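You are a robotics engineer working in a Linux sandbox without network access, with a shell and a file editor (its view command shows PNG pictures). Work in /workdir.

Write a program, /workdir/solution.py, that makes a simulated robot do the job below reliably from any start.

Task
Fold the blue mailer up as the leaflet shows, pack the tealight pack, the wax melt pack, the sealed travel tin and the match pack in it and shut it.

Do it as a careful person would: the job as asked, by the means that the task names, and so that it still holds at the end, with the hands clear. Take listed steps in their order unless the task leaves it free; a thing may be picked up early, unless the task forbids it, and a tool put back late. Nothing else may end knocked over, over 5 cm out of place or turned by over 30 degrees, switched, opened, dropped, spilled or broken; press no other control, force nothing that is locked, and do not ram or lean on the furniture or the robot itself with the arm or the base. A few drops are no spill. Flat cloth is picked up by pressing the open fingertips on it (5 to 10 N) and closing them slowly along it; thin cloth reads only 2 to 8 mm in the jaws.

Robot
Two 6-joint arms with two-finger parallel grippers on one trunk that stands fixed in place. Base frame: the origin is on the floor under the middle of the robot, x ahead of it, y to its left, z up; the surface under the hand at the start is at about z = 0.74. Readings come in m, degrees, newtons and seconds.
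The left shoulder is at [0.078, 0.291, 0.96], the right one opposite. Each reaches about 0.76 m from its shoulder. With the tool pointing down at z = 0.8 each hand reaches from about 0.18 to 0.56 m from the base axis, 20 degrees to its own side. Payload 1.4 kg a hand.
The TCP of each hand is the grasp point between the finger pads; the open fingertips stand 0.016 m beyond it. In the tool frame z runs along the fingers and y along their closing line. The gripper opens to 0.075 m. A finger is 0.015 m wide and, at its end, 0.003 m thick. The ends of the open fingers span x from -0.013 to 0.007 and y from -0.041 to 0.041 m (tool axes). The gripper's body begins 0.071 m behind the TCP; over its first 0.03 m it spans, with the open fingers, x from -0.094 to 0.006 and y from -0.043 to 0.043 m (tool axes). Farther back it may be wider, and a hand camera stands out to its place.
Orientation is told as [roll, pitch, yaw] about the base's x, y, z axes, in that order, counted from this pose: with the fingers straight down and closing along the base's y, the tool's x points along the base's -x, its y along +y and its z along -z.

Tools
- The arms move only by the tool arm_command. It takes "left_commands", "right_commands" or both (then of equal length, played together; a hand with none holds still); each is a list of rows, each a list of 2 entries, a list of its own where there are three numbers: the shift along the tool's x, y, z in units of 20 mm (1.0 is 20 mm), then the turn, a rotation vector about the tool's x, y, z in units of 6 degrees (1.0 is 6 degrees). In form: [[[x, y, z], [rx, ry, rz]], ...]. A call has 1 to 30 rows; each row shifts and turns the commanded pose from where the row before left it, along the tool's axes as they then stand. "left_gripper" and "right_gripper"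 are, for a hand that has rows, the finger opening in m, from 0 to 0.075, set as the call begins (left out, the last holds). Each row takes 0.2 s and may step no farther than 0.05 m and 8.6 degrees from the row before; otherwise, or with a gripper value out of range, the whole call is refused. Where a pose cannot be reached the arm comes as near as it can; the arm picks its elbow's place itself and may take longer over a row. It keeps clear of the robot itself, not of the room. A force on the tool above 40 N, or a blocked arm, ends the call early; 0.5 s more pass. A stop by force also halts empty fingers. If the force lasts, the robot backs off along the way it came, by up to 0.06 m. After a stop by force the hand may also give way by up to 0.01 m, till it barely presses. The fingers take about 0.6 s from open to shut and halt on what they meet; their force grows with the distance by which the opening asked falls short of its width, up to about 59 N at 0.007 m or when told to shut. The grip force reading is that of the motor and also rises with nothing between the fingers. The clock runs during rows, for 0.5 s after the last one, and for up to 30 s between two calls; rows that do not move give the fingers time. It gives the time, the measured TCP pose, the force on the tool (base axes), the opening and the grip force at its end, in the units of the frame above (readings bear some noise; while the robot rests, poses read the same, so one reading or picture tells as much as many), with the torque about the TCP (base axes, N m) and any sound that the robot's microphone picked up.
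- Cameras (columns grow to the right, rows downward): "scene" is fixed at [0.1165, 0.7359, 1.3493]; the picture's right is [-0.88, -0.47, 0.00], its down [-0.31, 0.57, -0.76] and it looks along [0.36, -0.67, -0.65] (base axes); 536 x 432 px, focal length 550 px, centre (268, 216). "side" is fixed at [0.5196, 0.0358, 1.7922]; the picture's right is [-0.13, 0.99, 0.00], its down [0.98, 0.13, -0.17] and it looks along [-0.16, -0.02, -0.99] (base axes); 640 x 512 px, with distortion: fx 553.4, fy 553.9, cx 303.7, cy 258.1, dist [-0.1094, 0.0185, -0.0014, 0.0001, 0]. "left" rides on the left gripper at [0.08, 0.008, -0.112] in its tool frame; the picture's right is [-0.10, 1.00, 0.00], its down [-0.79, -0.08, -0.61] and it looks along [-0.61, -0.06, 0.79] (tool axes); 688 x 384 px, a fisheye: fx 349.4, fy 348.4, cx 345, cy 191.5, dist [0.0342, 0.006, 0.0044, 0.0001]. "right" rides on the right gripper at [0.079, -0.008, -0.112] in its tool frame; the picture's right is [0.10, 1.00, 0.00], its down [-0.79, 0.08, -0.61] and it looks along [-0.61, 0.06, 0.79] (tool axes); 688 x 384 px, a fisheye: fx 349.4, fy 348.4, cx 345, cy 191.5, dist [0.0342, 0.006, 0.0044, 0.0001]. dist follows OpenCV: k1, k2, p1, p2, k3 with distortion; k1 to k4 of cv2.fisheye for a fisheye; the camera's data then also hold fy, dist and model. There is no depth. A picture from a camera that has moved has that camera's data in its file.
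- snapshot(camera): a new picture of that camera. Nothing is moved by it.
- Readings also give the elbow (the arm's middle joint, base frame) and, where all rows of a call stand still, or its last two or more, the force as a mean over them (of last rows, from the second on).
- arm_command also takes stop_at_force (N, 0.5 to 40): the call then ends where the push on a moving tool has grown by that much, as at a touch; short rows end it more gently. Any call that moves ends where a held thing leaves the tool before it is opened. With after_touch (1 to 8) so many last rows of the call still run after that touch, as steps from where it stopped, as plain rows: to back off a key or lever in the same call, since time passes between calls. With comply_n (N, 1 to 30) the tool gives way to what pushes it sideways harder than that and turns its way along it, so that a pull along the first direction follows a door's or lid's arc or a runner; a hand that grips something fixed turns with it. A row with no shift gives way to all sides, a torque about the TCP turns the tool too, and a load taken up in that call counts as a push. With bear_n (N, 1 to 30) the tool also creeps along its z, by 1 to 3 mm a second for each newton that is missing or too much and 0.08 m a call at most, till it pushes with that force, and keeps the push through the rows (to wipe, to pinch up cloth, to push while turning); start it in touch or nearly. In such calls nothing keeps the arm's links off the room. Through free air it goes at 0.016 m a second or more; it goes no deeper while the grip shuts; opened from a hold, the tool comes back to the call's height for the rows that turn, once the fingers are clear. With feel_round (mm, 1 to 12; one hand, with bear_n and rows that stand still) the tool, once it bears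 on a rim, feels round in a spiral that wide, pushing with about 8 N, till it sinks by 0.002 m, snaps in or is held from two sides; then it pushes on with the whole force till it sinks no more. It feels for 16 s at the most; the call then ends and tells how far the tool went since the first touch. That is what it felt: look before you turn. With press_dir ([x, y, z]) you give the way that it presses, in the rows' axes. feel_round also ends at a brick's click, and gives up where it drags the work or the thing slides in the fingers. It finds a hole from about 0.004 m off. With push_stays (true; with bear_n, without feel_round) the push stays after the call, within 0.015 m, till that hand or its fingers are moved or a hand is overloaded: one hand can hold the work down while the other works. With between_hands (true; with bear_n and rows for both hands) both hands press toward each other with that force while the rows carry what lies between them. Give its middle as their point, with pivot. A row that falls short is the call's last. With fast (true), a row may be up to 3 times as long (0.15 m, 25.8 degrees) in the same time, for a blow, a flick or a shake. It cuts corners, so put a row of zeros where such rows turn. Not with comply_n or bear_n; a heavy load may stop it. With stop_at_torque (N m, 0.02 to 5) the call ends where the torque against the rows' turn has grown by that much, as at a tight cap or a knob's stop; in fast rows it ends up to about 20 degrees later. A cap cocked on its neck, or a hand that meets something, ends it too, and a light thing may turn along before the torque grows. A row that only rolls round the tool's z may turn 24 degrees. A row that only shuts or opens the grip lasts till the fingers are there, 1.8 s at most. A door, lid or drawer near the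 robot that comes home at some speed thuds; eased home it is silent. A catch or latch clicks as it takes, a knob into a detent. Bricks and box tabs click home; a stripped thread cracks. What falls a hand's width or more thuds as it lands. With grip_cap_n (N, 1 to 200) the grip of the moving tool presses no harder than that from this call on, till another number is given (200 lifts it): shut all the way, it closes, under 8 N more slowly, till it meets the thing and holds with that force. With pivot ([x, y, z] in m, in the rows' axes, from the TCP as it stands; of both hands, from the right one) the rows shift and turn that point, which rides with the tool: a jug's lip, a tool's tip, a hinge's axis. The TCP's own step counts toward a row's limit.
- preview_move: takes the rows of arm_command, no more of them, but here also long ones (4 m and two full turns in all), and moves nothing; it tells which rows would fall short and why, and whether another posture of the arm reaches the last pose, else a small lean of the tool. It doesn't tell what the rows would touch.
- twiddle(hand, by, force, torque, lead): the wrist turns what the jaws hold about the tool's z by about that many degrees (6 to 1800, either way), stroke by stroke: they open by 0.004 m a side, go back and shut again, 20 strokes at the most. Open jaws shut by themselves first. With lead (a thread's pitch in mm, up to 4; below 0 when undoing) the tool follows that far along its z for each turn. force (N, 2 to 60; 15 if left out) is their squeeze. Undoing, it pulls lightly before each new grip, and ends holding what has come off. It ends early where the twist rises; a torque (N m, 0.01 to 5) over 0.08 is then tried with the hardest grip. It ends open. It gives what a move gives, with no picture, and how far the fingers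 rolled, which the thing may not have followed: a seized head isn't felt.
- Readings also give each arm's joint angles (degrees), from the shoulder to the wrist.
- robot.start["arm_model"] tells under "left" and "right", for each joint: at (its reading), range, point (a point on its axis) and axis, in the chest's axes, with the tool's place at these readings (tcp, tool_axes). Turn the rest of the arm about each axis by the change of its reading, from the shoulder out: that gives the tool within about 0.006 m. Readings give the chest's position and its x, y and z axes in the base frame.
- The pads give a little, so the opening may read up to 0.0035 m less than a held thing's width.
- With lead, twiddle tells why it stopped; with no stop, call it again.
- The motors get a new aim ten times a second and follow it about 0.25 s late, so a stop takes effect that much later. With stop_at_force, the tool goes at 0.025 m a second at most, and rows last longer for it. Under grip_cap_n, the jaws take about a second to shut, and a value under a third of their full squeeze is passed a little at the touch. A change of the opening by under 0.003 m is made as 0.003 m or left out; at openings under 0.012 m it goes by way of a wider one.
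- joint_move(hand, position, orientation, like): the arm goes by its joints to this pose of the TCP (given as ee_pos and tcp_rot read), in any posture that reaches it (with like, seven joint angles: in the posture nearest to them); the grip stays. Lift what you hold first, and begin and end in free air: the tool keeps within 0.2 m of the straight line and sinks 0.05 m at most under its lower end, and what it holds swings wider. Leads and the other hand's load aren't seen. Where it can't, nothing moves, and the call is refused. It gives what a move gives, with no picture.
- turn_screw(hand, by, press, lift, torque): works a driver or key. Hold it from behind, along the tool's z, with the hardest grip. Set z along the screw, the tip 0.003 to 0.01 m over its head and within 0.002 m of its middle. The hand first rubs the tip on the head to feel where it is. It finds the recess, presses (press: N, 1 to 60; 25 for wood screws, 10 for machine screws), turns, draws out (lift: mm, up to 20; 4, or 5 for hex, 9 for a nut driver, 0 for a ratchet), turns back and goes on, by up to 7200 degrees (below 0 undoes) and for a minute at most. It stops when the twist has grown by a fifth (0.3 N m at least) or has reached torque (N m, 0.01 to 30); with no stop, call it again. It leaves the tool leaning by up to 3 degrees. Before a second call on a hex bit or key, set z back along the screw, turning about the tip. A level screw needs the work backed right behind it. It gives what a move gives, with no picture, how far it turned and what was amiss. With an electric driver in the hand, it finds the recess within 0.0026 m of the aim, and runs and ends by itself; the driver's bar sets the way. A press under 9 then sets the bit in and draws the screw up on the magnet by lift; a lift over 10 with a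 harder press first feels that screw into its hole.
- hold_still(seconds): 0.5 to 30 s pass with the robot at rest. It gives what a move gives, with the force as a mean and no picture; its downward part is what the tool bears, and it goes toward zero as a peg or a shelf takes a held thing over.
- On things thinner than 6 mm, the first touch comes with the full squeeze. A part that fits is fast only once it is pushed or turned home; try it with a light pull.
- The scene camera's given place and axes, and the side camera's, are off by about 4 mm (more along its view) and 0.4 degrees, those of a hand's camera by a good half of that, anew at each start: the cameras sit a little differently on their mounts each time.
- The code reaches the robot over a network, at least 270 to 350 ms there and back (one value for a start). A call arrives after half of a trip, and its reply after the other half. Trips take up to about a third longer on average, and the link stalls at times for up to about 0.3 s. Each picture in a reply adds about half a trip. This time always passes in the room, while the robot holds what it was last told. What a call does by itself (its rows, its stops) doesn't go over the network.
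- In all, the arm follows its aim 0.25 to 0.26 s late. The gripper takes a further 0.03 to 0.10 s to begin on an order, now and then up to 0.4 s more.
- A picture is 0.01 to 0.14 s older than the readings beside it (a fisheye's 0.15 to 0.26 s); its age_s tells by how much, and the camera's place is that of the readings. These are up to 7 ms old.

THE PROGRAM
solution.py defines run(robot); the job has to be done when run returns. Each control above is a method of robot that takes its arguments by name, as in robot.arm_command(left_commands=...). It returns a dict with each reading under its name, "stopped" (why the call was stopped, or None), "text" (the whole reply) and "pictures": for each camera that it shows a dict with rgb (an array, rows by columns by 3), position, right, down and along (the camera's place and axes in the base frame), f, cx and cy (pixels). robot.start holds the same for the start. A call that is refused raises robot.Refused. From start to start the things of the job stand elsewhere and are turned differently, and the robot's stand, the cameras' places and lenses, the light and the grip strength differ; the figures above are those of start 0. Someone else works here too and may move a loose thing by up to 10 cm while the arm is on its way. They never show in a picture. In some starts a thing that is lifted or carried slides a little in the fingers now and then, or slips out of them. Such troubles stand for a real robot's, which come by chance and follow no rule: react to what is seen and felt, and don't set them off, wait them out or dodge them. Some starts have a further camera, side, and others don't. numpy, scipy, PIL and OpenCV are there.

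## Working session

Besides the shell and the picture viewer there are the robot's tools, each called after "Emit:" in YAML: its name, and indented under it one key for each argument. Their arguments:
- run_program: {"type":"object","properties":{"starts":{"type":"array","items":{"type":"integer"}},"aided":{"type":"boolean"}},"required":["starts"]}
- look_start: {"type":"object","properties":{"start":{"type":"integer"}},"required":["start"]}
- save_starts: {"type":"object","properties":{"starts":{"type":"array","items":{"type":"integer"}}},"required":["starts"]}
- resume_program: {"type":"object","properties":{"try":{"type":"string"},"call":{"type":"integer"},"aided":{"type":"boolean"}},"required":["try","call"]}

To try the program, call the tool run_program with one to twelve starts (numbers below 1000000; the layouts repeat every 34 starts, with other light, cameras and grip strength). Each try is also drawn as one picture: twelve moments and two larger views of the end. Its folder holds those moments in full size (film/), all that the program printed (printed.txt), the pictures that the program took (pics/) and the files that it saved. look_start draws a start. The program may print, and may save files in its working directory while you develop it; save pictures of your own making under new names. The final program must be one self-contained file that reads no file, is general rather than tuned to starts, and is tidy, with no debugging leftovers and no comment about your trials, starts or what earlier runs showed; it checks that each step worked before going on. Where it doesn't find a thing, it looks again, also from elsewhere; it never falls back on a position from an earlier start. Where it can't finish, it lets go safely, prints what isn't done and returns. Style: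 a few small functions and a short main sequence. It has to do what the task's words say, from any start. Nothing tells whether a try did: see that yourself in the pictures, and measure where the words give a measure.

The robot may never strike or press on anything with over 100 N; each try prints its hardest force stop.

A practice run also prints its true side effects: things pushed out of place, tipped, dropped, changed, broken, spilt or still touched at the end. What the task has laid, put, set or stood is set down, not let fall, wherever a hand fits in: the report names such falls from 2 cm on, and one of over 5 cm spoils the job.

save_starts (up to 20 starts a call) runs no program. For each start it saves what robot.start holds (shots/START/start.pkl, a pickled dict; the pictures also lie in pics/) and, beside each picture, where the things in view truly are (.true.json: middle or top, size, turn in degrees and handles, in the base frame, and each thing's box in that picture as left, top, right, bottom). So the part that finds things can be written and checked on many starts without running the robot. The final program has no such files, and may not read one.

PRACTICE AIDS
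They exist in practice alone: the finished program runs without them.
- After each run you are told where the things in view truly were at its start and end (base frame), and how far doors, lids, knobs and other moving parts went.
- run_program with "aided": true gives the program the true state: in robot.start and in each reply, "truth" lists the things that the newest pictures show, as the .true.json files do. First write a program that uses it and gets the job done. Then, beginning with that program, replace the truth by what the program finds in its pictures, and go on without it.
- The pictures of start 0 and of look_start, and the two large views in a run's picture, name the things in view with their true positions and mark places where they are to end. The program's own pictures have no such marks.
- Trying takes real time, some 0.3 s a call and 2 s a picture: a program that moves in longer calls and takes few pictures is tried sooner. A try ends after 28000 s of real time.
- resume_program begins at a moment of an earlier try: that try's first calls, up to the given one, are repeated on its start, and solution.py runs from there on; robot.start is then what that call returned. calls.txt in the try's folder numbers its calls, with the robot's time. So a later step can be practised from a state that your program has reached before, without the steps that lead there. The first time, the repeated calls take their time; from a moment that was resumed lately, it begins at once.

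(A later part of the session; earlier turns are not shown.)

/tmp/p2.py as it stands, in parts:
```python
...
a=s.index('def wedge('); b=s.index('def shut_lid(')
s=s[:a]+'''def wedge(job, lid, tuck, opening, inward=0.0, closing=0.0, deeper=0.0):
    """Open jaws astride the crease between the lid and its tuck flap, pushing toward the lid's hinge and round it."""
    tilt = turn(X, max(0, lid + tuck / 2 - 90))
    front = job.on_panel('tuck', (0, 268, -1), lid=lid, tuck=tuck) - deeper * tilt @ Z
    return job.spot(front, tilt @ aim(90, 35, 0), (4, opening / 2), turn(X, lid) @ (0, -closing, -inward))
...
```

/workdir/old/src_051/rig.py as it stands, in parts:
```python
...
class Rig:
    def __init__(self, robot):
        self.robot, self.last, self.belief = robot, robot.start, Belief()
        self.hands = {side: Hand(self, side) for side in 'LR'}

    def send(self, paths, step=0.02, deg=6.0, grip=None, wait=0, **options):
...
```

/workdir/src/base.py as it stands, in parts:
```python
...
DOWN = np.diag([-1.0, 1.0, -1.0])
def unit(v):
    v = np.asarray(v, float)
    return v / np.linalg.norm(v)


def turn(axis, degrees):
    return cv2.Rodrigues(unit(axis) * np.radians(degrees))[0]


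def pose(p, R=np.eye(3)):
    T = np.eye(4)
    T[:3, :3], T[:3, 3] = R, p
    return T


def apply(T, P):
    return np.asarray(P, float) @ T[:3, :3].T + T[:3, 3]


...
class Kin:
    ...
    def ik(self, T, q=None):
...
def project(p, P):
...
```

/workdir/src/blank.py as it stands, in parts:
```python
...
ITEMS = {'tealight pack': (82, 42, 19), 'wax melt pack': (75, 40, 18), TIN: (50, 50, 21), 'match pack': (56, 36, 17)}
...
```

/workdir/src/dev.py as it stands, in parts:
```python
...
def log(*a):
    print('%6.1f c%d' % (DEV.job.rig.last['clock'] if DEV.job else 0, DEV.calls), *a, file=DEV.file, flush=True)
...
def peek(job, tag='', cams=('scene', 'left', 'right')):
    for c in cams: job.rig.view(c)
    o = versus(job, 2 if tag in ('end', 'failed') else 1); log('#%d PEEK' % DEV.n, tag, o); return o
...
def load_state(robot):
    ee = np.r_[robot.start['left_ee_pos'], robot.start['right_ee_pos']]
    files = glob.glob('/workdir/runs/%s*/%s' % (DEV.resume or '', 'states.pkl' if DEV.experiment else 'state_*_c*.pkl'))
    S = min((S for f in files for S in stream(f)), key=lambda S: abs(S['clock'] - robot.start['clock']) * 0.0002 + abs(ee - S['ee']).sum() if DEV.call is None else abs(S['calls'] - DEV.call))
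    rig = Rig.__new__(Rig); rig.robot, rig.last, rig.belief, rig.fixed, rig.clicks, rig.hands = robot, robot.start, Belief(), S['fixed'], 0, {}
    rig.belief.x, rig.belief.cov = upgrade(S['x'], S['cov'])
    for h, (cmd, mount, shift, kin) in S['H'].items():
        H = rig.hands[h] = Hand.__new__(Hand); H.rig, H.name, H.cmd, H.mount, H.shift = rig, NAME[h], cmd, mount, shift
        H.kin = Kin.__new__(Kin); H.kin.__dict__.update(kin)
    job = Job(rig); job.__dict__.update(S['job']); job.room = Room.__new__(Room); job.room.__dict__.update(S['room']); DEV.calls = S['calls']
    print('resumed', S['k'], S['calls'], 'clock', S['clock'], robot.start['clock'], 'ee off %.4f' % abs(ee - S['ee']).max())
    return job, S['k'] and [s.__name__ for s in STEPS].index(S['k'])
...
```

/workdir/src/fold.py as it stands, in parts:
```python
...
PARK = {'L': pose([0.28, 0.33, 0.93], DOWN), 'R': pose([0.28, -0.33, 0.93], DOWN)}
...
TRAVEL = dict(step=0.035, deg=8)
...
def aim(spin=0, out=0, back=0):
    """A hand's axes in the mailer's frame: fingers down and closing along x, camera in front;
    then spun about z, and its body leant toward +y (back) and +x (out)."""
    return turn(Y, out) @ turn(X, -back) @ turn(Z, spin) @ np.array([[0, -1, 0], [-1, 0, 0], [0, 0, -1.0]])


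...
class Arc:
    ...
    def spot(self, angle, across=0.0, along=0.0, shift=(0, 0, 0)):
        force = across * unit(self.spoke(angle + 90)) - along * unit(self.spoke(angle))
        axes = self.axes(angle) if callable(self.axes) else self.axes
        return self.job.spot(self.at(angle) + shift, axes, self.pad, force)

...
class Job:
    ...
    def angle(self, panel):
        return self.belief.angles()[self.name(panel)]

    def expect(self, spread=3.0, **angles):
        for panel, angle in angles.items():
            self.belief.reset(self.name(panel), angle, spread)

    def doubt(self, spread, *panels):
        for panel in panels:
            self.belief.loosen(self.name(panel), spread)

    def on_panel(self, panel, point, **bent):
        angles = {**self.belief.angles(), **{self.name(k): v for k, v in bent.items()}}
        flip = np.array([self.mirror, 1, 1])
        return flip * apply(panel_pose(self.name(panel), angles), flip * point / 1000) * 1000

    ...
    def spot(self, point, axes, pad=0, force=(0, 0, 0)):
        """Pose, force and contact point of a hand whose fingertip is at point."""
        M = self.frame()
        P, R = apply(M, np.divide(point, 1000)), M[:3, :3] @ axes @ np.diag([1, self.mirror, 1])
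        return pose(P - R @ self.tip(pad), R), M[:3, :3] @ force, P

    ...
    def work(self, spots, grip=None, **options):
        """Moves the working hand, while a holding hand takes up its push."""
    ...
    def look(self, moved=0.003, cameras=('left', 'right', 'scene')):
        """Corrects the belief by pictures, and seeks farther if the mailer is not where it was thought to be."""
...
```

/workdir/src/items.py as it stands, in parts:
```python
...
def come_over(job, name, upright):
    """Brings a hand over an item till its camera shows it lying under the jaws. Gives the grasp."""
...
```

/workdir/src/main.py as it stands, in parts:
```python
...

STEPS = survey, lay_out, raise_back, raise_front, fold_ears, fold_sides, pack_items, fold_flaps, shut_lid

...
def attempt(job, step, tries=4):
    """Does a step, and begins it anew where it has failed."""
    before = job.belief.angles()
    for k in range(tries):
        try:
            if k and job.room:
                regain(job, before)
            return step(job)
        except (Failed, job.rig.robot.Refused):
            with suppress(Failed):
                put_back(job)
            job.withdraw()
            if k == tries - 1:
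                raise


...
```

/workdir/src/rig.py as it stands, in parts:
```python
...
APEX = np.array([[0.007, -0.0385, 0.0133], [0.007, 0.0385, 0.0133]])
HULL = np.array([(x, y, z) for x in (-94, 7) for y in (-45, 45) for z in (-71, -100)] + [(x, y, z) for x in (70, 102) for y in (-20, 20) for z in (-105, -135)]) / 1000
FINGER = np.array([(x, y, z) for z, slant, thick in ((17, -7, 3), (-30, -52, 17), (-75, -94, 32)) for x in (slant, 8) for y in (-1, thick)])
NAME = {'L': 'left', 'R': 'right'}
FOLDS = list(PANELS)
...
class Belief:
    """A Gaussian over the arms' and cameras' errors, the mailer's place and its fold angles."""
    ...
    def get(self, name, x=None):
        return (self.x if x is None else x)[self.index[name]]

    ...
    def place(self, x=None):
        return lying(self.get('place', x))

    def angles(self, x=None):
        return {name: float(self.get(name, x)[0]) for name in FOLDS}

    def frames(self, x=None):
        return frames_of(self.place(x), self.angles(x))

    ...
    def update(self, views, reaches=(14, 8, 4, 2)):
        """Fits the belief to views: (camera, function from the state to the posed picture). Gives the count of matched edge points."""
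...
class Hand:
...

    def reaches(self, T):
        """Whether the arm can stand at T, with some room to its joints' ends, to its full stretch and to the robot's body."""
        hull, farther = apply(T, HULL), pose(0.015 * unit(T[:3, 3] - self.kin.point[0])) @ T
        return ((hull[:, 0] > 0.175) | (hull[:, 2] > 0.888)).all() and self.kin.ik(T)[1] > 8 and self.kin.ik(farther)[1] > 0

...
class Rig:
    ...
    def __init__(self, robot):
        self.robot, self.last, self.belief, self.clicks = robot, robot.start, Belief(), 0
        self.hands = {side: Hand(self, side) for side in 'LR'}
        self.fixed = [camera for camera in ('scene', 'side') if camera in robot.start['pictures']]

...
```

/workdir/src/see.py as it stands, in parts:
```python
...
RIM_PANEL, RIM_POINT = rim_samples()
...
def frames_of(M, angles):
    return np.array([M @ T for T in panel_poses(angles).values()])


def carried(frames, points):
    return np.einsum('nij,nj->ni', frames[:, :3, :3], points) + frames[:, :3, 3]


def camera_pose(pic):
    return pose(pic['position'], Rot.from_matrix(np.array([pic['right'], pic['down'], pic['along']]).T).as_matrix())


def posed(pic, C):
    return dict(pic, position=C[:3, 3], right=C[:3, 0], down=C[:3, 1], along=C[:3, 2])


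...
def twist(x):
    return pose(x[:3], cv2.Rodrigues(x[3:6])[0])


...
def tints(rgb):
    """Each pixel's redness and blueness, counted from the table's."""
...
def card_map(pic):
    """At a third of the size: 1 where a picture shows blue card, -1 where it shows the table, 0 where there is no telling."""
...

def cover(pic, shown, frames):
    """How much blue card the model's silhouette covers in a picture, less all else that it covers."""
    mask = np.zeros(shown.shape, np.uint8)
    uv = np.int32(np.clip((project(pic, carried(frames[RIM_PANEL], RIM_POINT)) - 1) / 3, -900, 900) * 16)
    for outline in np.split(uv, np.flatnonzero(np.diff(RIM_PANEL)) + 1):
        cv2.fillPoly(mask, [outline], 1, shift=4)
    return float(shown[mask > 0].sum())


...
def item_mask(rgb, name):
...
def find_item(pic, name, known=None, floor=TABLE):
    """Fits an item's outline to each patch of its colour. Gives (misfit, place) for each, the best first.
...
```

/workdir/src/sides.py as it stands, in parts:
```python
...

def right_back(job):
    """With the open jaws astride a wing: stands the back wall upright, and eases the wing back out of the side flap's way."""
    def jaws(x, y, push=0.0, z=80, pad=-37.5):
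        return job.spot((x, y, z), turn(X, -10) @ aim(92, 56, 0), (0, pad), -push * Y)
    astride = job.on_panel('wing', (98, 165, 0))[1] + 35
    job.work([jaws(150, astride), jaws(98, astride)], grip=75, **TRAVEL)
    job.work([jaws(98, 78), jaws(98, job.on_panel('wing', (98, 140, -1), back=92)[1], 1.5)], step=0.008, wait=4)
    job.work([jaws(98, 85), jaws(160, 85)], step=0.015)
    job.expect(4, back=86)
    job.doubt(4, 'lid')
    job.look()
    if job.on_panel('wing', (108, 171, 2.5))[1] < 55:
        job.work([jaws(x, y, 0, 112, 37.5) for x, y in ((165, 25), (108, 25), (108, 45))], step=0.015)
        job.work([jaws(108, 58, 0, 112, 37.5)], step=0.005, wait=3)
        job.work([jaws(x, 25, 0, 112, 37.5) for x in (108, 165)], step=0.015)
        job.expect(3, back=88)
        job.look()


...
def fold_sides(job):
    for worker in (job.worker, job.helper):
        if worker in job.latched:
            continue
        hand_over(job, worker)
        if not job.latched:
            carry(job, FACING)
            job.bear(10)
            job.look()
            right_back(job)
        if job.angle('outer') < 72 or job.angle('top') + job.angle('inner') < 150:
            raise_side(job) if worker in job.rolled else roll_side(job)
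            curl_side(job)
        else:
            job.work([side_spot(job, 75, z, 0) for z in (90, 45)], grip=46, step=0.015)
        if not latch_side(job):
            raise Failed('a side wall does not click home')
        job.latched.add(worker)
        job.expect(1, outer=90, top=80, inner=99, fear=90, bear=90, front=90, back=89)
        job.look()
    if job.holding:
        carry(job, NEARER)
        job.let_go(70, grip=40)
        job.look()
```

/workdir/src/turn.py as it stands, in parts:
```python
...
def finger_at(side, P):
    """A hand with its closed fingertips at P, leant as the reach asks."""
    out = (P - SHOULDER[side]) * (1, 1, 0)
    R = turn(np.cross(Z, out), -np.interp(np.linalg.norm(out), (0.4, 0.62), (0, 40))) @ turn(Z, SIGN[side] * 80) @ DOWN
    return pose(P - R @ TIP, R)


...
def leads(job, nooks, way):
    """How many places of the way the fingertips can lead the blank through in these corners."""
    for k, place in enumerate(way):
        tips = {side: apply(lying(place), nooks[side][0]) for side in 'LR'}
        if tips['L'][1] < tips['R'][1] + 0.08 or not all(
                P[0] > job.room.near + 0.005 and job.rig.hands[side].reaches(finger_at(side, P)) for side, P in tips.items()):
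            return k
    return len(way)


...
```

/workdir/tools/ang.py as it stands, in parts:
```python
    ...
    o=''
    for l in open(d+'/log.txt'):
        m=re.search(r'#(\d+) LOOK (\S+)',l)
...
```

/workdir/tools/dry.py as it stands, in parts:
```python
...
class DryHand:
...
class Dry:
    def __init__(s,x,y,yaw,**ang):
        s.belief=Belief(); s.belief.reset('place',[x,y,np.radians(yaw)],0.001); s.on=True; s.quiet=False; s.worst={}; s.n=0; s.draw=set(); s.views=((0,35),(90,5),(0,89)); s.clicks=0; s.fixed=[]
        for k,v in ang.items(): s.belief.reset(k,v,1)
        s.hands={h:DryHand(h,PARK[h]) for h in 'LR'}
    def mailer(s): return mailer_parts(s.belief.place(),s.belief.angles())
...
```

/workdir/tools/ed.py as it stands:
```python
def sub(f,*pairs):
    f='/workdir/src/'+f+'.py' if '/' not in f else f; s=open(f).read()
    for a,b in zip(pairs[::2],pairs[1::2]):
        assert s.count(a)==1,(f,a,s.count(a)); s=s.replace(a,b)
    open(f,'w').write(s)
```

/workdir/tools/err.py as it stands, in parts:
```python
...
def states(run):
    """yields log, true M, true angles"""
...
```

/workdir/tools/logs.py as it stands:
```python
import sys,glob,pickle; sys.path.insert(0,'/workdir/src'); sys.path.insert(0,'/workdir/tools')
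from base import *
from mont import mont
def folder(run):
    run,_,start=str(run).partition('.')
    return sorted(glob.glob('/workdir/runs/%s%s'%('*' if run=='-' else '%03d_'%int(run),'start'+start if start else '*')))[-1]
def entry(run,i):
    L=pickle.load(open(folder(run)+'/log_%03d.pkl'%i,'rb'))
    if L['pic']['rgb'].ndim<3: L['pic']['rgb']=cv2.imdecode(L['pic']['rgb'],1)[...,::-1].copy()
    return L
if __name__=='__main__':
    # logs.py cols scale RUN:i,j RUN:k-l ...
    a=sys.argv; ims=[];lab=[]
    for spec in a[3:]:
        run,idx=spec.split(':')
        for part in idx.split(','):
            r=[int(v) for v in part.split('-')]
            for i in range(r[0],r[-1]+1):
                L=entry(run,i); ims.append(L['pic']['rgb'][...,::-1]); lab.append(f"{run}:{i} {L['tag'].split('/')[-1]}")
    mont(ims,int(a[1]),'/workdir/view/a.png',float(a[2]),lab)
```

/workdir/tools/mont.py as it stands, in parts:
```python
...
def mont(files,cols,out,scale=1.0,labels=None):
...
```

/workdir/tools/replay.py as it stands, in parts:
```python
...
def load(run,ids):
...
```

```bash
cd /workdir; sed -n 1,40p tools/model.py; cat > /tmp/k1.py <<'E'
import sys; sys.path.insert(0,'/workdir/tools'); sys.path.insert(0,'/workdir/src')
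import pickle
from main import *
def stream(f):
    with open(f,'rb') as f:
        while f.peek(1): yield pickle.load(f)
for st,calls in ((15,(353,)),(17,(46,))):
  for S in stream('/workdir/runs/068_start%d/states.pkl'%st):
    if S['calls'] in calls:
        cmd,mount,shift,kin=S['H']['R']; K=Kin.__new__(Kin); K.__dict__.update(kin)
        print(st,S['calls'],cmd[:3,3],Rot.from_matrix(cmd[:3,:3]@DOWN).as_euler('xyz',degrees=True),np.degrees(S['x'][Belief().index['right']][:6]).round(1))
        for d in (0,.013,.027,.04,.055,.07):
            T=cmd@pose(d*Z); h=apply(T,HULL); low=h[h[:,2]<0.9]; q,m=K.ik(T)
            print(d,np.degrees(q).round(0),round(m),low[np.argsort(low[:,0])[:2]].round(3).tolist())
E
python3 /tmp/k1.py
```

```text
import sys; sys.path.insert(0,'/workdir/tools'); sys.path.insert(0,'/workdir/src')
from kins import *
from blank import *
from scipy.spatial import ConvexHull, cKDTree
def boxv(x,y,z): return np.array([[a,b,c] for a in x for b in y for c in z],float)
def cyl(a,b,r,n=10):
    a,b=np.array(a,float),np.array(b,float); d=unit(b-a); u=unit(np.cross(d,[.3,.5,.8])); v=np.cross(d,u)
    return np.array([p+r*(np.cos(t)*u+np.sin(t)*v) for p in (a,b) for t in np.arange(n)*2*np.pi/n])
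SECT=[(16,-6,2.5),(-10,-31,7.5),(-30,-50,15),(-50,-70,26),(-58,-78,29),(-72,-80,29)]
def hand_parts(w,h='L'):
    w=w*1000; P=[]
    for s in (-1,1):
        for (z0,x0,t0),(z1,x1,t1) in zip(SECT,SECT[1:]):
            P.append(('f%+d'%s,np.vstack([boxv((x0,7),(s*w/2,s*(w/2+t0)),(z0,)),boxv((x1,7),(s*w/2,s*(w/2+t1)),(z1,))])))
    P.append(('rail',boxv((-94,7),(-45,45),(-100,-71))))
    P.append(('motor',cyl((-44,0,-100),(-44,0,-170),30)))
    y=8 if h=='L' else -8
    P.append(('rod',cyl((-15,0,-128),(85,y,-121),5,6)))
    P.append(('cam',boxv((-12,12),(-12,12),(-12,12))@turn([0,1,0],37).T+[87,y,-121]))
    return [(n,v/1000) for n,v in P]
def arm_parts(h,T,w,q0=None):
    K=KIN[h]; q,m=K.ik(T,q0); F,pts,ax=K.fk(q)
    P=[(n,apply(T,v)) for n,v in hand_parts(w,h)]
    wc=apply(T,[-0.044,0,-0.166])
    P.append(('j6',cyl(wc-0.03*unit(pts[4]-wc),pts[4]+0.04*unit(pts[4]-wc),0.033)))
    P.append(('j5',cyl(pts[3]-0.038*ax[3],pts[3]+0.038*ax[3],0.035)))
    P.append(('j56',cyl(pts[3],pts[4],0.033)))
    P.append(('fore',cyl(pts[2],pts[3],0.038)))
    P.append(('upper',cyl(pts[1],pts[2],0.042)))
    return P,q,m
def mailer_parts(M,ang):
    Ps=panel_poses(ang); out=[]
    for n,(_,_,_,o) in PANELS.items():
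        v=np.array([[x/1000,y/1000,z] for x,y in o for z in (0,CARD)])
        out.append((n,apply(M@Ps[n],v)))
    return out
def gjk(A,B):
    # distance between convex hulls (Gilbert's algorithm with small QP)
    from scipy.optimize import nnls
    S=[A[0]-B[0]]; v=S[0]
15 353 [ 0.22380413 -0.19477444  0.82899007] [ 1.74116383  0.66144315 91.53418358] [-0.2  0.   1.3 -2.3 -0.2  1.9]
0 [ 42.   2. 140.  40.  89. -49.] 35 [[0.268, -0.099, 0.898], [0.271, -0.2, 0.899]]
0.013 [ 42.   4. 141.  36.  89. -49.] 34 [[0.178, -0.101, 0.887], [0.181, -0.202, 0.888]]
0.027 [ 42.   7. 143.  32.  89. -49.] 32 [[0.178, -0.101, 0.873], [0.18, -0.202, 0.874]]
0.04 [ 42.   9. 144.  28.  89. -49.] 31 [[0.177, -0.102, 0.86], [0.178, -0.101, 0.889]]
0.055 [ 42.  13. 145.  24.  89. -49.] 30 [[0.177, -0.102, 0.845], [0.178, -0.101, 0.874]]
0.07 [ 42.  16. 146.  20.  89. -49.] 29 [[0.176, -0.102, 0.83], [0.177, -0.102, 0.859]]
17 46 [ 0.52328617 -0.13007491  0.83222106] [-0.26982452 -1.50672018 87.93314038] [-0.1  1.1 -0.9  1.1  0.9 -2.3]
0 [ 24.  63.  42.  74.  89. -64.] 14 []
0.013 [ 24.  63.  44.  71.  89. -64.] 17 [[0.478, -0.137, 0.89], [0.481, -0.036, 0.892]]
0.027 [ 24.  64.  46.  69.  89. -64.] 19 [[0.478, -0.137, 0.876], [0.481, -0.036, 0.878]]
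0.04 [ 24.  65.  48.  66.  89. -64.] 22 [[0.478, -0.137, 0.892], [0.478, -0.136, 0.863]]
0.055 [ 24.  66.  49.  64.  89. -63.] 24 [[0.478, -0.137, 0.877], [0.478, -0.136, 0.848]]
0.07 [ 24.  67.  50.  62.  89. -63.] 26 [[0.478, -0.136, 0.862], [0.478, -0.135, 0.833]]
```

```bash
cd /workdir; sed -n '46,53p' runs/068_start17/calls.txt | cut -c1-400; cat > /tmp/k2.py <<'E'
import sys; sys.path.insert(0,'/workdir/tools'); sys.path.insert(0,'/workdir/src')
import pickle
from main import *
from logs import entry
L=entry('68.17',21); T=L['true']['R']; print(T[:3,3],Rot.from_matrix(T[:3,:3]@DOWN).as_euler('xyz',degrees=True),np.degrees(L['q']))
L=entry('68.17',22); T=L['true']['R']; print(T[:3,3],Rot.from_matrix(T[:3,:3]@DOWN).as_euler('xyz',degrees=True))
def stream(f):
    with open(f,'rb') as f:
        while f.peek(1): yield pickle.load(f)
for S in stream('/workdir/runs/068_start17/states.pkl'):
    if S['calls']==46:
        cmd,mount,shift,kin=S['H']['R']; K=Kin.__new__(Kin); K.__dict__.update(kin); q,m=K.ik(T); print(np.degrees(q),m, S['room'])
E
python3 /tmp/k2.py
```

```text
46 73.9 s arm_command
47 74.3 s snapshot
48 76.6 s arm_command
49 77.0 s snapshot
50 81.0 s arm_command
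51 82.5 s arm_command
52 85.0 s arm_command
53 86.4 s arm_command
[ 0.52716762 -0.13293141  0.83032098] [-0.9980008  -0.4787187  89.57375787] [ 24.02629535  62.68860906  42.46850416  72.90050501  88.86066347
 -63.37490844]
[ 0.52644037 -0.11607125  0.83114137] [-1.10588889 -1.12968146 74.27404116]
[ 25.27403885  72.93091835  22.92589365  82.56395591  89.87465024
 -48.98820717] 5.436044085585341 {'near': np.float64(0.23832224308888686), 'far': np.float64(0.6780114232583931), 'left': np.float64(0.42400220240251274), 'right': -0.305, 'sideways': array([ 0.39      ,  0.06      , -3.00196631])}
```

```bash
cd /workdir; cat > tools/itemset.py <<'E'
"""Item detection on all logged come_over pictures: misfit of the item nearest to the hand."""
import sys,re; sys.path.insert(0,'/workdir/tools'); sys.path.insert(0,'/workdir/src')
from logs import *
import see
from see import *
rows=[]
for d in sorted(sum((glob.glob('/workdir/runs/%s_start*'%r) for r in sys.argv[1:]),[])):
    for l in open(d+'/log.txt'):
        m=re.search(r'#(\d+) ITEM \S*come_over +\| (\w+)',l)
        if m:
            L=pickle.load(open(d+'/log_%03d.pkl'%int(m[1]),'rb')); name=next(n for n in ITEMS if n.startswith(m[2]))
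            T=[t for t in L['truth'] or [] if t['name']==name]
            if not T: continue
            c=np.array(T[0]['centre']); h=L['true'][L['cam'][0].upper()]
            if np.linalg.norm(apply(h,[0,0,0.07])[:2]-c[:2])>0.03: continue
            pic=dict(L['pic'],rgb=cv2.imdecode(L['pic']['rgb'],1)[...,::-1].copy())
            f=find_item(pic,name,np.r_[c[:2],0]); f=[g for g in f if np.linalg.norm(g[1][:2]-c[:2])<0.03]
            rows.append((name,f[0][0] if f else 1,d[-14:].split('/')[-1],m[1]))
for n in ITEMS:
    r=sorted([x for x in rows if x[0]==n],key=lambda x:-x[1])
    print(n,len(r),'median %.3f'%np.median([x[1] for x in r]),' '.join('%.3f(%s#%s)'%(x[1],x[2].replace('_start','.'),x[3]) for x in r[:6]))
E
time python3 tools/itemset.py 061 063 066 068
```

```text
tealight pack 58 median 0.011 0.020(063.9#21) 0.018(061.9#18) 0.018(066.9#18) 0.018(068.11#116) 0.018(063.9#18) 0.017(066.4#97)
wax melt pack 70 median 0.014 0.053(061.1#124) 0.050(061.1#123) 0.036(061.1#130) 0.022(068.26#24) 0.021(061.26#22) 0.020(068.26#22)
sealed travel tin 60 median 0.009 0.022(068.19#111) 0.018(061.14#104) 0.016(066.8#102) 0.015(068.1#110) 0.015(066.9#100) 0.015(066.1#110)
match pack 87 median 0.017 1.000(066.8#129) 1.000(066.8#131) 1.000(066.8#133) 0.089(068.19#170) 0.086(068.19#143) 0.085(068.19#166)
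real	0m19.668s
user	0m18.270s
sys	0m1.216s
```

```bash
cd /workdir; cat tools/ed.py; python3 - <<'E'
import sys; sys.path.insert(0,'/workdir/tools')
from ed import sub
sub('see',"""'match pack': lambda: red > 0.24 - 0.3 * np.minimum(blue, 0)}""","""'match pack': lambda: red > 0.24 - 0.3 * np.minimum(blue, 0) - 0.09 * (rgb[..., 0] > 244)}""")
sub('items',"""    for _ in range(6):
        before = job.items[name]""","""    for limit in (0.05, 0.05, 0.06, 0.08, 0.1, 0.12):
        before = job.items[name]""","""[name], 0.05):
            seek_items""","""[name], limit):
            seek_items""")
E
python3 tools/itemset.py 061 063 066 068; ls tools
```

```text
def sub(f,*pairs):
    f='/workdir/src/'+f+'.py' if '/' not in f else f; s=open(f).read()
    for a,b in zip(pairs[::2],pairs[1::2]):
        assert s.count(a)==1,(f,a,s.count(a)); s=s.replace(a,b)
    open(f,'w').write(s)
tealight pack 58 median 0.011 0.020(063.9#21) 0.018(061.9#18) 0.018(066.9#18) 0.018(068.11#116) 0.018(063.9#18) 0.017(066.4#97)
wax melt pack 70 median 0.014 0.053(061.1#124) 0.050(061.1#123) 0.036(061.1#130) 0.022(068.26#24) 0.021(061.26#22) 0.020(068.26#22)
sealed travel tin 60 median 0.009 0.022(068.19#111) 0.018(061.14#104) 0.016(066.8#102) 0.015(068.1#110) 0.015(066.9#100) 0.015(066.1#110)
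match pack 87 median 0.017 1.000(066.8#129) 1.000(066.8#131) 1.000(066.8#133) 0.065(063.6#82) 0.065(063.6#38) 0.063(063.6#49)
ang.py
armid.py
armid2.py
armid3.py
cam.py
cards.py
dry.py
ed.py
err.py
geo.py
itemset.py
keep.py
keep2.py
kins.py
lg.sh
logs.py
mk.sh
model.py
mont.py
pnp.py
replay.py
sum.sh
tab.py
top.py
```

```bash
cd /workdir; cat > /tmp/m2.py <<'E'
import sys; sys.path.insert(0,'/workdir/tools'); sys.path.insert(0,'/workdir/src')
from logs import *
from see import *
ims=[]
for r,n in (('63.6',82),('68.19',170),('63.6',38),('68.19',115)):
    L=entry(r,n); pic=L['pic']; rgb=pic['rgb']; red,blue=tints(rgb)
    T=[t for t in L['truth'] if t['name']=='match pack'][0]; u,v=project(pic,T['centre']).astype(int)
    old=red>0.24-0.3*np.minimum(blue,0); new=item_mask(rgb,'match pack')
    s=np.s_[max(0,v-80):max(0,v-80)+160,u-80:u+80]
    ims+=[rgb[s][...,::-1],np.uint8(np.dstack([old[s],new[s],new[s]])*255)]
    print(r,n,find_item(pic,'match pack',np.r_[T['centre'][:2],0])[:1])
mont(ims,8,'/workdir/view/a.png',1.1)
E
python3 /tmp/m2.py; grep -c "come_over.*match  unseen\|come_over.*match unseen" runs/063_start6/log.txt runs/068_start6/log.txt runs/066_start6/log.txt
```

```text
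63.6 82 [(np.float64(0.06534890000570034), array([ 0.41242238, -0.31254863, -0.58069721]))]
68.19 170 [(np.float64(0.02196691777623924), array([ 0.50020289, -0.27693412,  1.18862493]))]
63.6 38 [(np.float64(0.06486604313746774), array([ 0.41260059, -0.31295069,  2.53634833]))]
68.19 115 [(np.float64(0.022666959903728242), array([ 0.57597738, -0.24528331,  1.70451426]))]
runs/063_start6/log.txt:42
runs/068_start6/log.txt:0
runs/066_start6/log.txt:0
```

View /workdir/view/a.png

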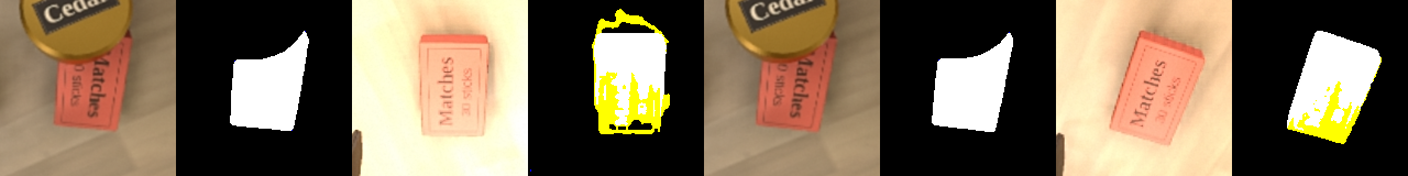

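```bash
cd /workdir; python3 - <<'E'
import sys; sys.path.insert(0,'/workdir/tools')
from ed import sub
sub('see',"""red > 0.24 - 0.3 * np.minimum(blue, 0) - 0.09 * (rgb[..., 0] > 244)}""","""red > 0.24 - 0.3 * np.minimum(blue, 0) - 0.09 * (rgb[..., 0] > 244) * (blue > -0.05)}""")
E
python3 /tmp/m2.py; python3 tools/itemset.py 068 | tail -1; python3 - <<'E'
import sys; sys.path.insert(0,'/workdir/tools')
from ed import sub
sub('rig',"""HULL = np.array([(x, y, z) for x in (-94, 7) for y in (-45, 45) for z in (-71, -100)] + [(x, y, z) for x in (70, 102) for y in (-20, 20) for z in (-105, -135)]) / 1000
""","""HULL = np.array([(x, y, z) for x in (-94, 7) for y in (-45, 45) for z in (-71, -100)] + [(x, y, z) for x in (70, 102) for y in (-20, 20) for z in (-105, -135)]) / 1000
OPEN_HULL = np.vstack([HULL, [(x, y, -0.055) for x in (-0.08, 0.007) for y in (-0.067, 0.067)]])
""","""    def reaches(self, T):""","""    def reaches(self, T, hull=OPEN_HULL):""",
"""        hull, farther = apply(T, HULL), pose(0.015 * unit(T[:3, 3] - self.kin.point[0])) @ T
        return ((hull[:, 0] > 0.175) | (hull[:, 2] > 0.888)).all() and self.kin.ik(T)[1] > 8 and self.kin.ik(farther)[1] > 0""",
"""        spare = 0.006 * self.rig.mishaps
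        hull, farther = apply(T, hull) - spare, pose((0.015 + spare) * unit(T[:3, 3] - self.kin.point[0])) @ T
        return ((hull[:, 0] > 0.175) | (hull[:, 2] > 0.888)).all() and self.kin.ik(T)[1] > 8 and self.kin.ik(farther)[1] > 0""",
"""        self.robot, self.last, self.belief, self.clicks = robot, robot.start, Belief(), 0
""","""        self.robot, self.last, self.belief = robot, robot.start, Belief()
        self.clicks = self.mishaps = 0
""")
sub('turn',"""job.rig.hands[side].reaches(finger_at(side, P))""","""job.rig.hands[side].reaches(finger_at(side, P), HULL)""")
sub('main',"""    for k in range(tries):
        try:
            if k and""","""    for k in range(tries):
        job.rig.mishaps = k
        try:
            if k and""")
sub('dev',"rig.fixed, rig.clicks, rig.hands = robot, robot.start, Belief(), S['fixed'], 0, {}","rig.fixed, rig.clicks, rig.hands, rig.mishaps = robot, robot.start, Belief(), S['fixed'], 0, {}, 0")
sub('/workdir/tools/dry.py',"s.clicks=0; s.fixed=[]","s.clicks=0; s.fixed=[]; s.mishaps=0","s.hands={h:DryHand(h,PARK[h]) for h in 'LR'}","s.hands={h:DryHand(h,PARK[h]) for h in 'LR'}; s.hands['L'].rig=s.hands['R'].rig=s")
sub('sides','''def right_back(job):
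    """With the open jaws astride a wing: stands the back wall upright, and eases the wing back out of the side flap's way."""
    def jaws(x, y, push=0.0, z=80, pad=-37.5):
        return job.spot((x, y, z), turn(X, -10) @ aim(92, 56, 0), (0, pad), -push * Y)
    astride = job.on_panel('wing', (98, 165, 0))[1] + 35
    job.work([jaws(150, astride), jaws(98, astride)], grip=75, **TRAVEL)
    job.work([jaws(98, 78), jaws(98, job.on_panel('wing', (98, 140, -1), back=92)[1], 1.5)], step=0.008, wait=4)
    job.work([jaws(98, 85), jaws(160, 85)], step=0.015)
    job.expect(4, back=86)
    job.doubt(4, 'lid')
    job.look()
    if job.on_panel('wing', (108, 171, 2.5))[1] < 55:
        job.work([jaws(x, y, 0, 112, 37.5) for x, y in ((165, 25), (108, 25), (108, 45))], step=0.015)
        job.work([jaws(108, 58, 0, 112, 37.5)], step=0.005, wait=3)
        job.work([jaws(x, 25, 0, 112, 37.5) for x in (108, 165)], step=0.015)
        job.expect(3, back=88)
        job.look()
''','''def by_wing(job, point, pad, push=0.0):
    return job.spot(point, turn(X, -10) @ aim(92, 56, 0), pad, -push * Y)


def right_back(job):
    """Stands the back wall upright, with a finger behind the lid's wing."""
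    astride = job.on_panel('wing', (98, 165, 0))[1] + 35
    upright = job.on_panel('wing', (98, 140, -1), back=92)[1]
    job.work([by_wing(job, (x, astride, 80), -37.5) for x in (150, 98)], grip=75, **TRAVEL)
    job.work([by_wing(job, (98, 78, 80), -37.5), by_wing(job, (98, upright, 80), -37.5, 1.5)], step=0.008, wait=4)
    job.work([by_wing(job, (x, 85, 80), -37.5) for x in (98, 160)], step=0.015)
    job.expect(4, back=86)
    job.doubt(4, 'lid')
    job.look()


def ease_wing(job):
    """Pushes the lid back by its wing till that is out of the side flap's way."""
    spare = 3 * job.rig.mishaps
    for y in (64, 76) if job.latched else (58,):
        if job.on_panel('wing', (108, 171, 2.5))[1] < 55 + spare:
            job.work([by_wing(job, (x, front, 112), 37.5) for x, front in ((165, 25), (108, 25), (108, 45))], grip=75, step=0.015)
            job.work([by_wing(job, (108, y + spare, 112), 37.5)], step=0.005, wait=3)
            job.work([by_wing(job, (x, 25, 112), 37.5) for x in (108, 165)], step=0.015)
            job.expect(3, back=89 if job.latched else 88)
            job.doubt(6 * len(job.latched), 'lid')
            job.look()
''',"""job.angle('inner') < 150:
""","""job.angle('inner') < 150:
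            ease_wing(job)
""")
E
python3 tools/ang.py 68 'right_back|fold_sides|hover' back lid | cut -c1-260
```

```text
63.6 82 [(np.float64(0.06534890000570034), array([ 0.41242238, -0.31254863, -0.58069721]))]
68.19 170 [(np.float64(0.02114949889793735), array([ 0.50076069, -0.27295469,  1.19457616]))]
63.6 38 [(np.float64(0.06486604313746774), array([ 0.41260059, -0.31295069,  2.53634833]))]
68.19 115 [(np.float64(0.022666959903728242), array([ 0.57597738, -0.24528331,  1.70451426]))]
match pack 48 median 0.022 0.029(068.19#143) 0.029(068.19#118) 0.027(068.19#124) 0.027(068.19#183) 0.026(068.19#198) 0.026(068.19#204)
start1  [hover 0(-0) 7(0)] [hover 80(-0) -2(8)] [hover 89(88) 0(1)] [hover 89(88) 0(1)] [hover 89(?) 0(1)] [hover 76(?) 0(?)] [fold_side 86(?) 0(?)] [right_bac 91(?) 0(?)] [roll_side 89(?) 1(?)] [fold_side 90(?) 1(?)] [hover 90(?) 1(1)] [roll_side 89(?) 1(?)] 
start11  [hover 0(-0) 7(0)] [hover 80(-0) -2(10)] [hover 80(85) -2(4)] [hover 87(86) -2(1)] [hover 70(67) -4(-2)] [hover 69(67) -3(-2)] [hover 69(72) -3(?)] [hover 75(?) -3(?)] [fold_side 86(?) -3(?)] [right_bac 90(?) 1(?)] [roll_side 89(?) -1(?)] [fold_side 8
start15  [hover 0(0) 7(0)] [hover 80(-0) -2(9)] [hover 87(86) -1(1)] [hover 86(85) -1(1)] [hover 86(?) -1(1)] [hover 73(?) -0(?)] [fold_side 86(?) -0(?)] [right_bac 90(?) 1(?)] [roll_side 89(?) 1(?)] [fold_side 88(?) 1(?)] [hover 88(?) 1(1)] [roll_side 89(?) 1
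start17  [hover 0(-0) 7(0)] [hover 80(-0) -2(3)] [hover 85(82) 11(14)] [hover 84(81) 11(14)] [hover 84(?) 11(14)] [hover 75(?) 11(?)] [fold_side 86(?) 11(?)] [right_bac 87(?) 8(?)] [roll_side 89(?) 8(?)] [fold_side 89(?) 8(?)] [hover 89(?) 8(8)] [roll_side 89(
start19  [hover 0(-0) 7(-0)] [hover 80(-0) -2(9)] [hover 88(85) -0(4)] [hover 87(84) 1(4)] [hover 87(?) 1(3)] [hover 76(?) 1(?)] [fold_side 86(?) 2(?)] [right_bac 88(?) 4(?)] [right_bac 86(86) 4(?)] [roll_side 89(?) 4(?)] [fold_side 88(?) 4(?)] [hover 88(?) 4(
start2  [hover 0(-0) 7(0)] [hover 80(-0) -2(9)] [hover 85(83) 5(10)] [hover 85(82) 6(10)] [hover 84(?) 6(9)] [hover 76(?) 6(?)] [fold_side 86(?) 7(?)] [right_bac 88(?) 6(?)] [roll_side 89(?) 6(?)] [fold_side 89(?) 6(?)] [hover 89(?) 6(6)] [roll_side 89(?) 6(?)
start26  [hover 0(-0) 7(-0)] [hover 80(-0) -2(8)] [hover 87(88) 2(1)] [hover 87(88) 1(1)] [hover 87(?) 1(1)] [hover 75(?) 1(?)] [fold_side 86(?) 1(?)] [right_bac 88(?) 2(?)] [right_bac 86(87) 2(?)] [roll_side 89(?) 2(?)] [fold_side 87(?) 1(?)] [hover 87(?) 1(1
start3  [hover 0(-0) 7(0)] [hover 80(-0) -2(9)] [hover 88(86) -1(1)] [hover 87(85) -1(1)] [hover 86(?) -1(0)] [hover 74(?) -0(?)] [fold_side 86(?) -0(?)] [right_bac 90(?) 1(?)] [roll_side 89(?) 1(?)] [fold_side 88(?) 1(?)] [hover 88(?) 1(0)] [roll_side 89(?) 1
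start6  [hover 0(0) 7(-0)] [hover 80(-0) -2(9)] [hover 83(82) 2(3)] [hover 82(81) 2(3)] [hover 82(?) 2(3)] [hover 74(?) 2(?)] [fold_side 86(?) 3(?)] [right_bac 87(?) 1(?)] [roll_side 89(?) 1(?)] [fold_side 89(?) 1(?)] [hover 89(?) 1(4)] [roll_side 89(?) 1(?)] 
start7  [hover 0(-0) 7(0)] [hover 80(-0) -2(9)] [hover 86(84) 3(5)] [hover 86(83) 3(4)] [hover 85(?) 2(5)] [hover 67(66) 2(?)] [fold_side 86(?) 3(?)] [right_bac 88(?) 5(?)] [roll_side 89(?) 5(?)] [fold_side 89(?) 4(?)] [hover 89(?) 5(5)] [roll_side 89(?) 5(?)]
start8  [hover 0(-0) 7(-0)] [hover 80(-0) -2(9)] [hover 88(86) -1(1)] [hover 87(86) -0(1)] [hover 87(?) -0(1)] [hover 76(?) -0(?)] [fold_side 86(?) -0(?)] [right_bac 88(?) 2(?)] [right_bac 87(89) 2(?)] [roll_side 89(?) 2(?)] [fold_side 88(?) 2(?)] [hover 89(?)
start9  [hover 0(-0) 7(-0)] [hover 80(-0) -2(8)] [hover 88(86) 4(6)] [hover 87(85) 5(6)] [hover 86(?) 5(6)] [hover 75(?) 5(?)] [fold_side 86(?) 5(?)] [right_bac 88(?) 5(?)] [right_bac 86(86) 4(?)] [roll_side 89(?) 4(?)] [fold_side 88(?) 4(?)] [hover 88(?) 4(4)
```

```bash
cd /workdir; python3 - <<'E'
import sys; sys.path.insert(0,'/workdir/tools')
from ed import sub
sub('see','''def cover(pic, shown, frames):
    """How much blue card the model's silhouette covers in a picture, less all else that it covers."""
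    mask = np.zeros(shown.shape, np.uint8)
    uv = np.int32(np.clip((project(pic, carried(frames[RIM_PANEL], RIM_POINT)) - 1) / 3, -900, 900) * 16)
    for outline in np.split(uv, np.flatnonzero(np.diff(RIM_PANEL)) + 1):
        cv2.fillPoly(mask, [outline], 1, shift=4)
    return float(shown[mask > 0].sum())
''','''def silhouette(pic, shape, frames):
    mask = np.zeros(shape, np.uint8)
    uv = np.int32(np.clip((project(pic, carried(frames[RIM_PANEL], RIM_POINT)) - 1) / 3, -900, 900) * 16)
    for outline in np.split(uv, np.flatnonzero(np.diff(RIM_PANEL)) + 1):
        cv2.fillPoly(mask, [outline], 1, shift=4)
    return mask


def cover(pic, shown, frames):
    """How much blue card the model's silhouette covers in a picture, less all else that it covers."""
    return float(shown[silhouette(pic, shown.shape, frames) > 0].sum())


def overhang(pic, frames):
    """How much blue card sticks out of the model's silhouette, as a share of it."""
    card = np.uint8(card_map(pic) > 0.5)
    mask = silhouette(pic, card.shape, frames)
    labels = cv2.connectedComponents(card | mask)[1]
    return np.sum(np.isin(labels, labels[mask > 0]) & (cv2.dilate(mask, np.ones((3, 3))) == 0)) / (mask.sum() + 50)
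''')
E
cat > /tmp/o1.py <<'E'
import sys,re; sys.path.insert(0,'/workdir/tools'); sys.path.insert(0,'/workdir/src')
from logs import *
from main import *
def stream(f):
    with open(f,'rb') as f:
        while f.peek(1): yield pickle.load(f)
SHUT=dict(front=90,back=90,lid=90,tuck=90,**{k+s:v for s in 'LR' for k,v in dict(outer=90,top=80,inner=99,fear=90,bear=90,wing=91).items()})
for d in sorted(glob.glob('/workdir/runs/066_*')+glob.glob('/workdir/runs/068_*')):
    run=d.split('/')[-1].replace('_start','.')
    for l in open(d+'/log.txt'):
        m=re.search(r'#(\d+) LOOK shut_lid n\d+ (ag\S+)',l) or re.search(r'#(\d+) LOOK attempt/shut_lid n\d+ (ag\S+)',l)
        if not m: continue
        n=int(m[1]); Ls=[entry(run,i) for i in range(n-3,n+1)]; Ls=[L for L in Ls if L['tag'].endswith('shut_lid')]
        S=next(stream(d+'/states.pkl')); B=Belief(); B.x=entry(run,n+1)['x']
        views=[]
        for L in Ls:
            if L['cam'] in('scene','side'): views.append(posed(L['pic'],camera_pose(L['raw'])@twist(B.get(L['cam']))))
            else: views.append(L['pic'])
        lid=[t['now'] for L in Ls for t in L['truth'] if t['name'].endswith('mailer lid') or t['name'][12:]=='lid']
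        F=frames_of(B.place(),SHUT)
        print(run,m[2],'est %.0f'%B.angles()['lid'],lid[:1],' '.join('%s %.3f'%(L['cam'],overhang(p,F)) for L,p in zip(Ls,views)))
E
python3 /tmp/o1.py
```

```text
066.1 ag0.94 est 27 [] left 0.204 right 0.160 scene 0.238 side 0.026
066.1 ag0.97 est 28 [] left 0.119 right 0.060 scene 0.263 side 0.026
066.1 ag0.97 est 28 [] left 0.022 right 0.000 scene 0.324 side 0.029
066.11 ag0.92 est 27 [] left 0.251 right 0.181 scene 0.054 side 0.000
066.11 ag0.95 est 27 [] left 0.149 right 0.078 scene 0.099 side 0.000
066.11 ag0.95 est 29 [] left 0.048 right 0.001 scene 0.105 side 0.000
066.12 ag0.96 est 89 [91.0] left 0.000 right 0.002 scene 0.000 side 0.000
066.13 ag0.97 est 97 [91.3] left 0.000 right 0.000 scene 0.000 side 0.000
066.4 ag0.97 est 87 [91.0] left 0.000 right 0.000 scene 0.000 side 0.000
066.5 ag0.96 est 55 [] left 0.093 right 0.082 scene 0.071 side 0.000
066.5 ag0.97 est 92 [91.5] left 0.000 right 0.000 scene 0.000 side 0.000
068.11 ag0.91 est 87 [] left 0.042 right 0.028 scene 0.009 side 0.046
068.2 ag0.97 est 105 [91.0] left 0.000 right 0.009 scene 0.000 side 0.000
068.26 ag0.96 est 94 [91.0] left 0.000 right 0.000 scene 0.000 side 0.000
068.3 ag0.97 est 95 [91.0] left 0.000 right 0.000 scene 0.000 side 0.000
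068.6 ag0.94 est 19 [] left 0.185 right 0.152 scene 0.277 side 0.000
068.6 ag0.97 est 92 [91.0] left 0.000 right 0.000 scene 0.000 side 0.000
068.7 ag0.82 est 57 [] left 0.039 right 0.042 scene 0.056 side 0.348
068.8 ag0.88 est 88 [] left 0.046 right 0.034 scene 0.000 side 0.252
068.9 ag0.96 est 91 [91.1] left 0.000 right 0.000 scene 0.000 side 0.000
```

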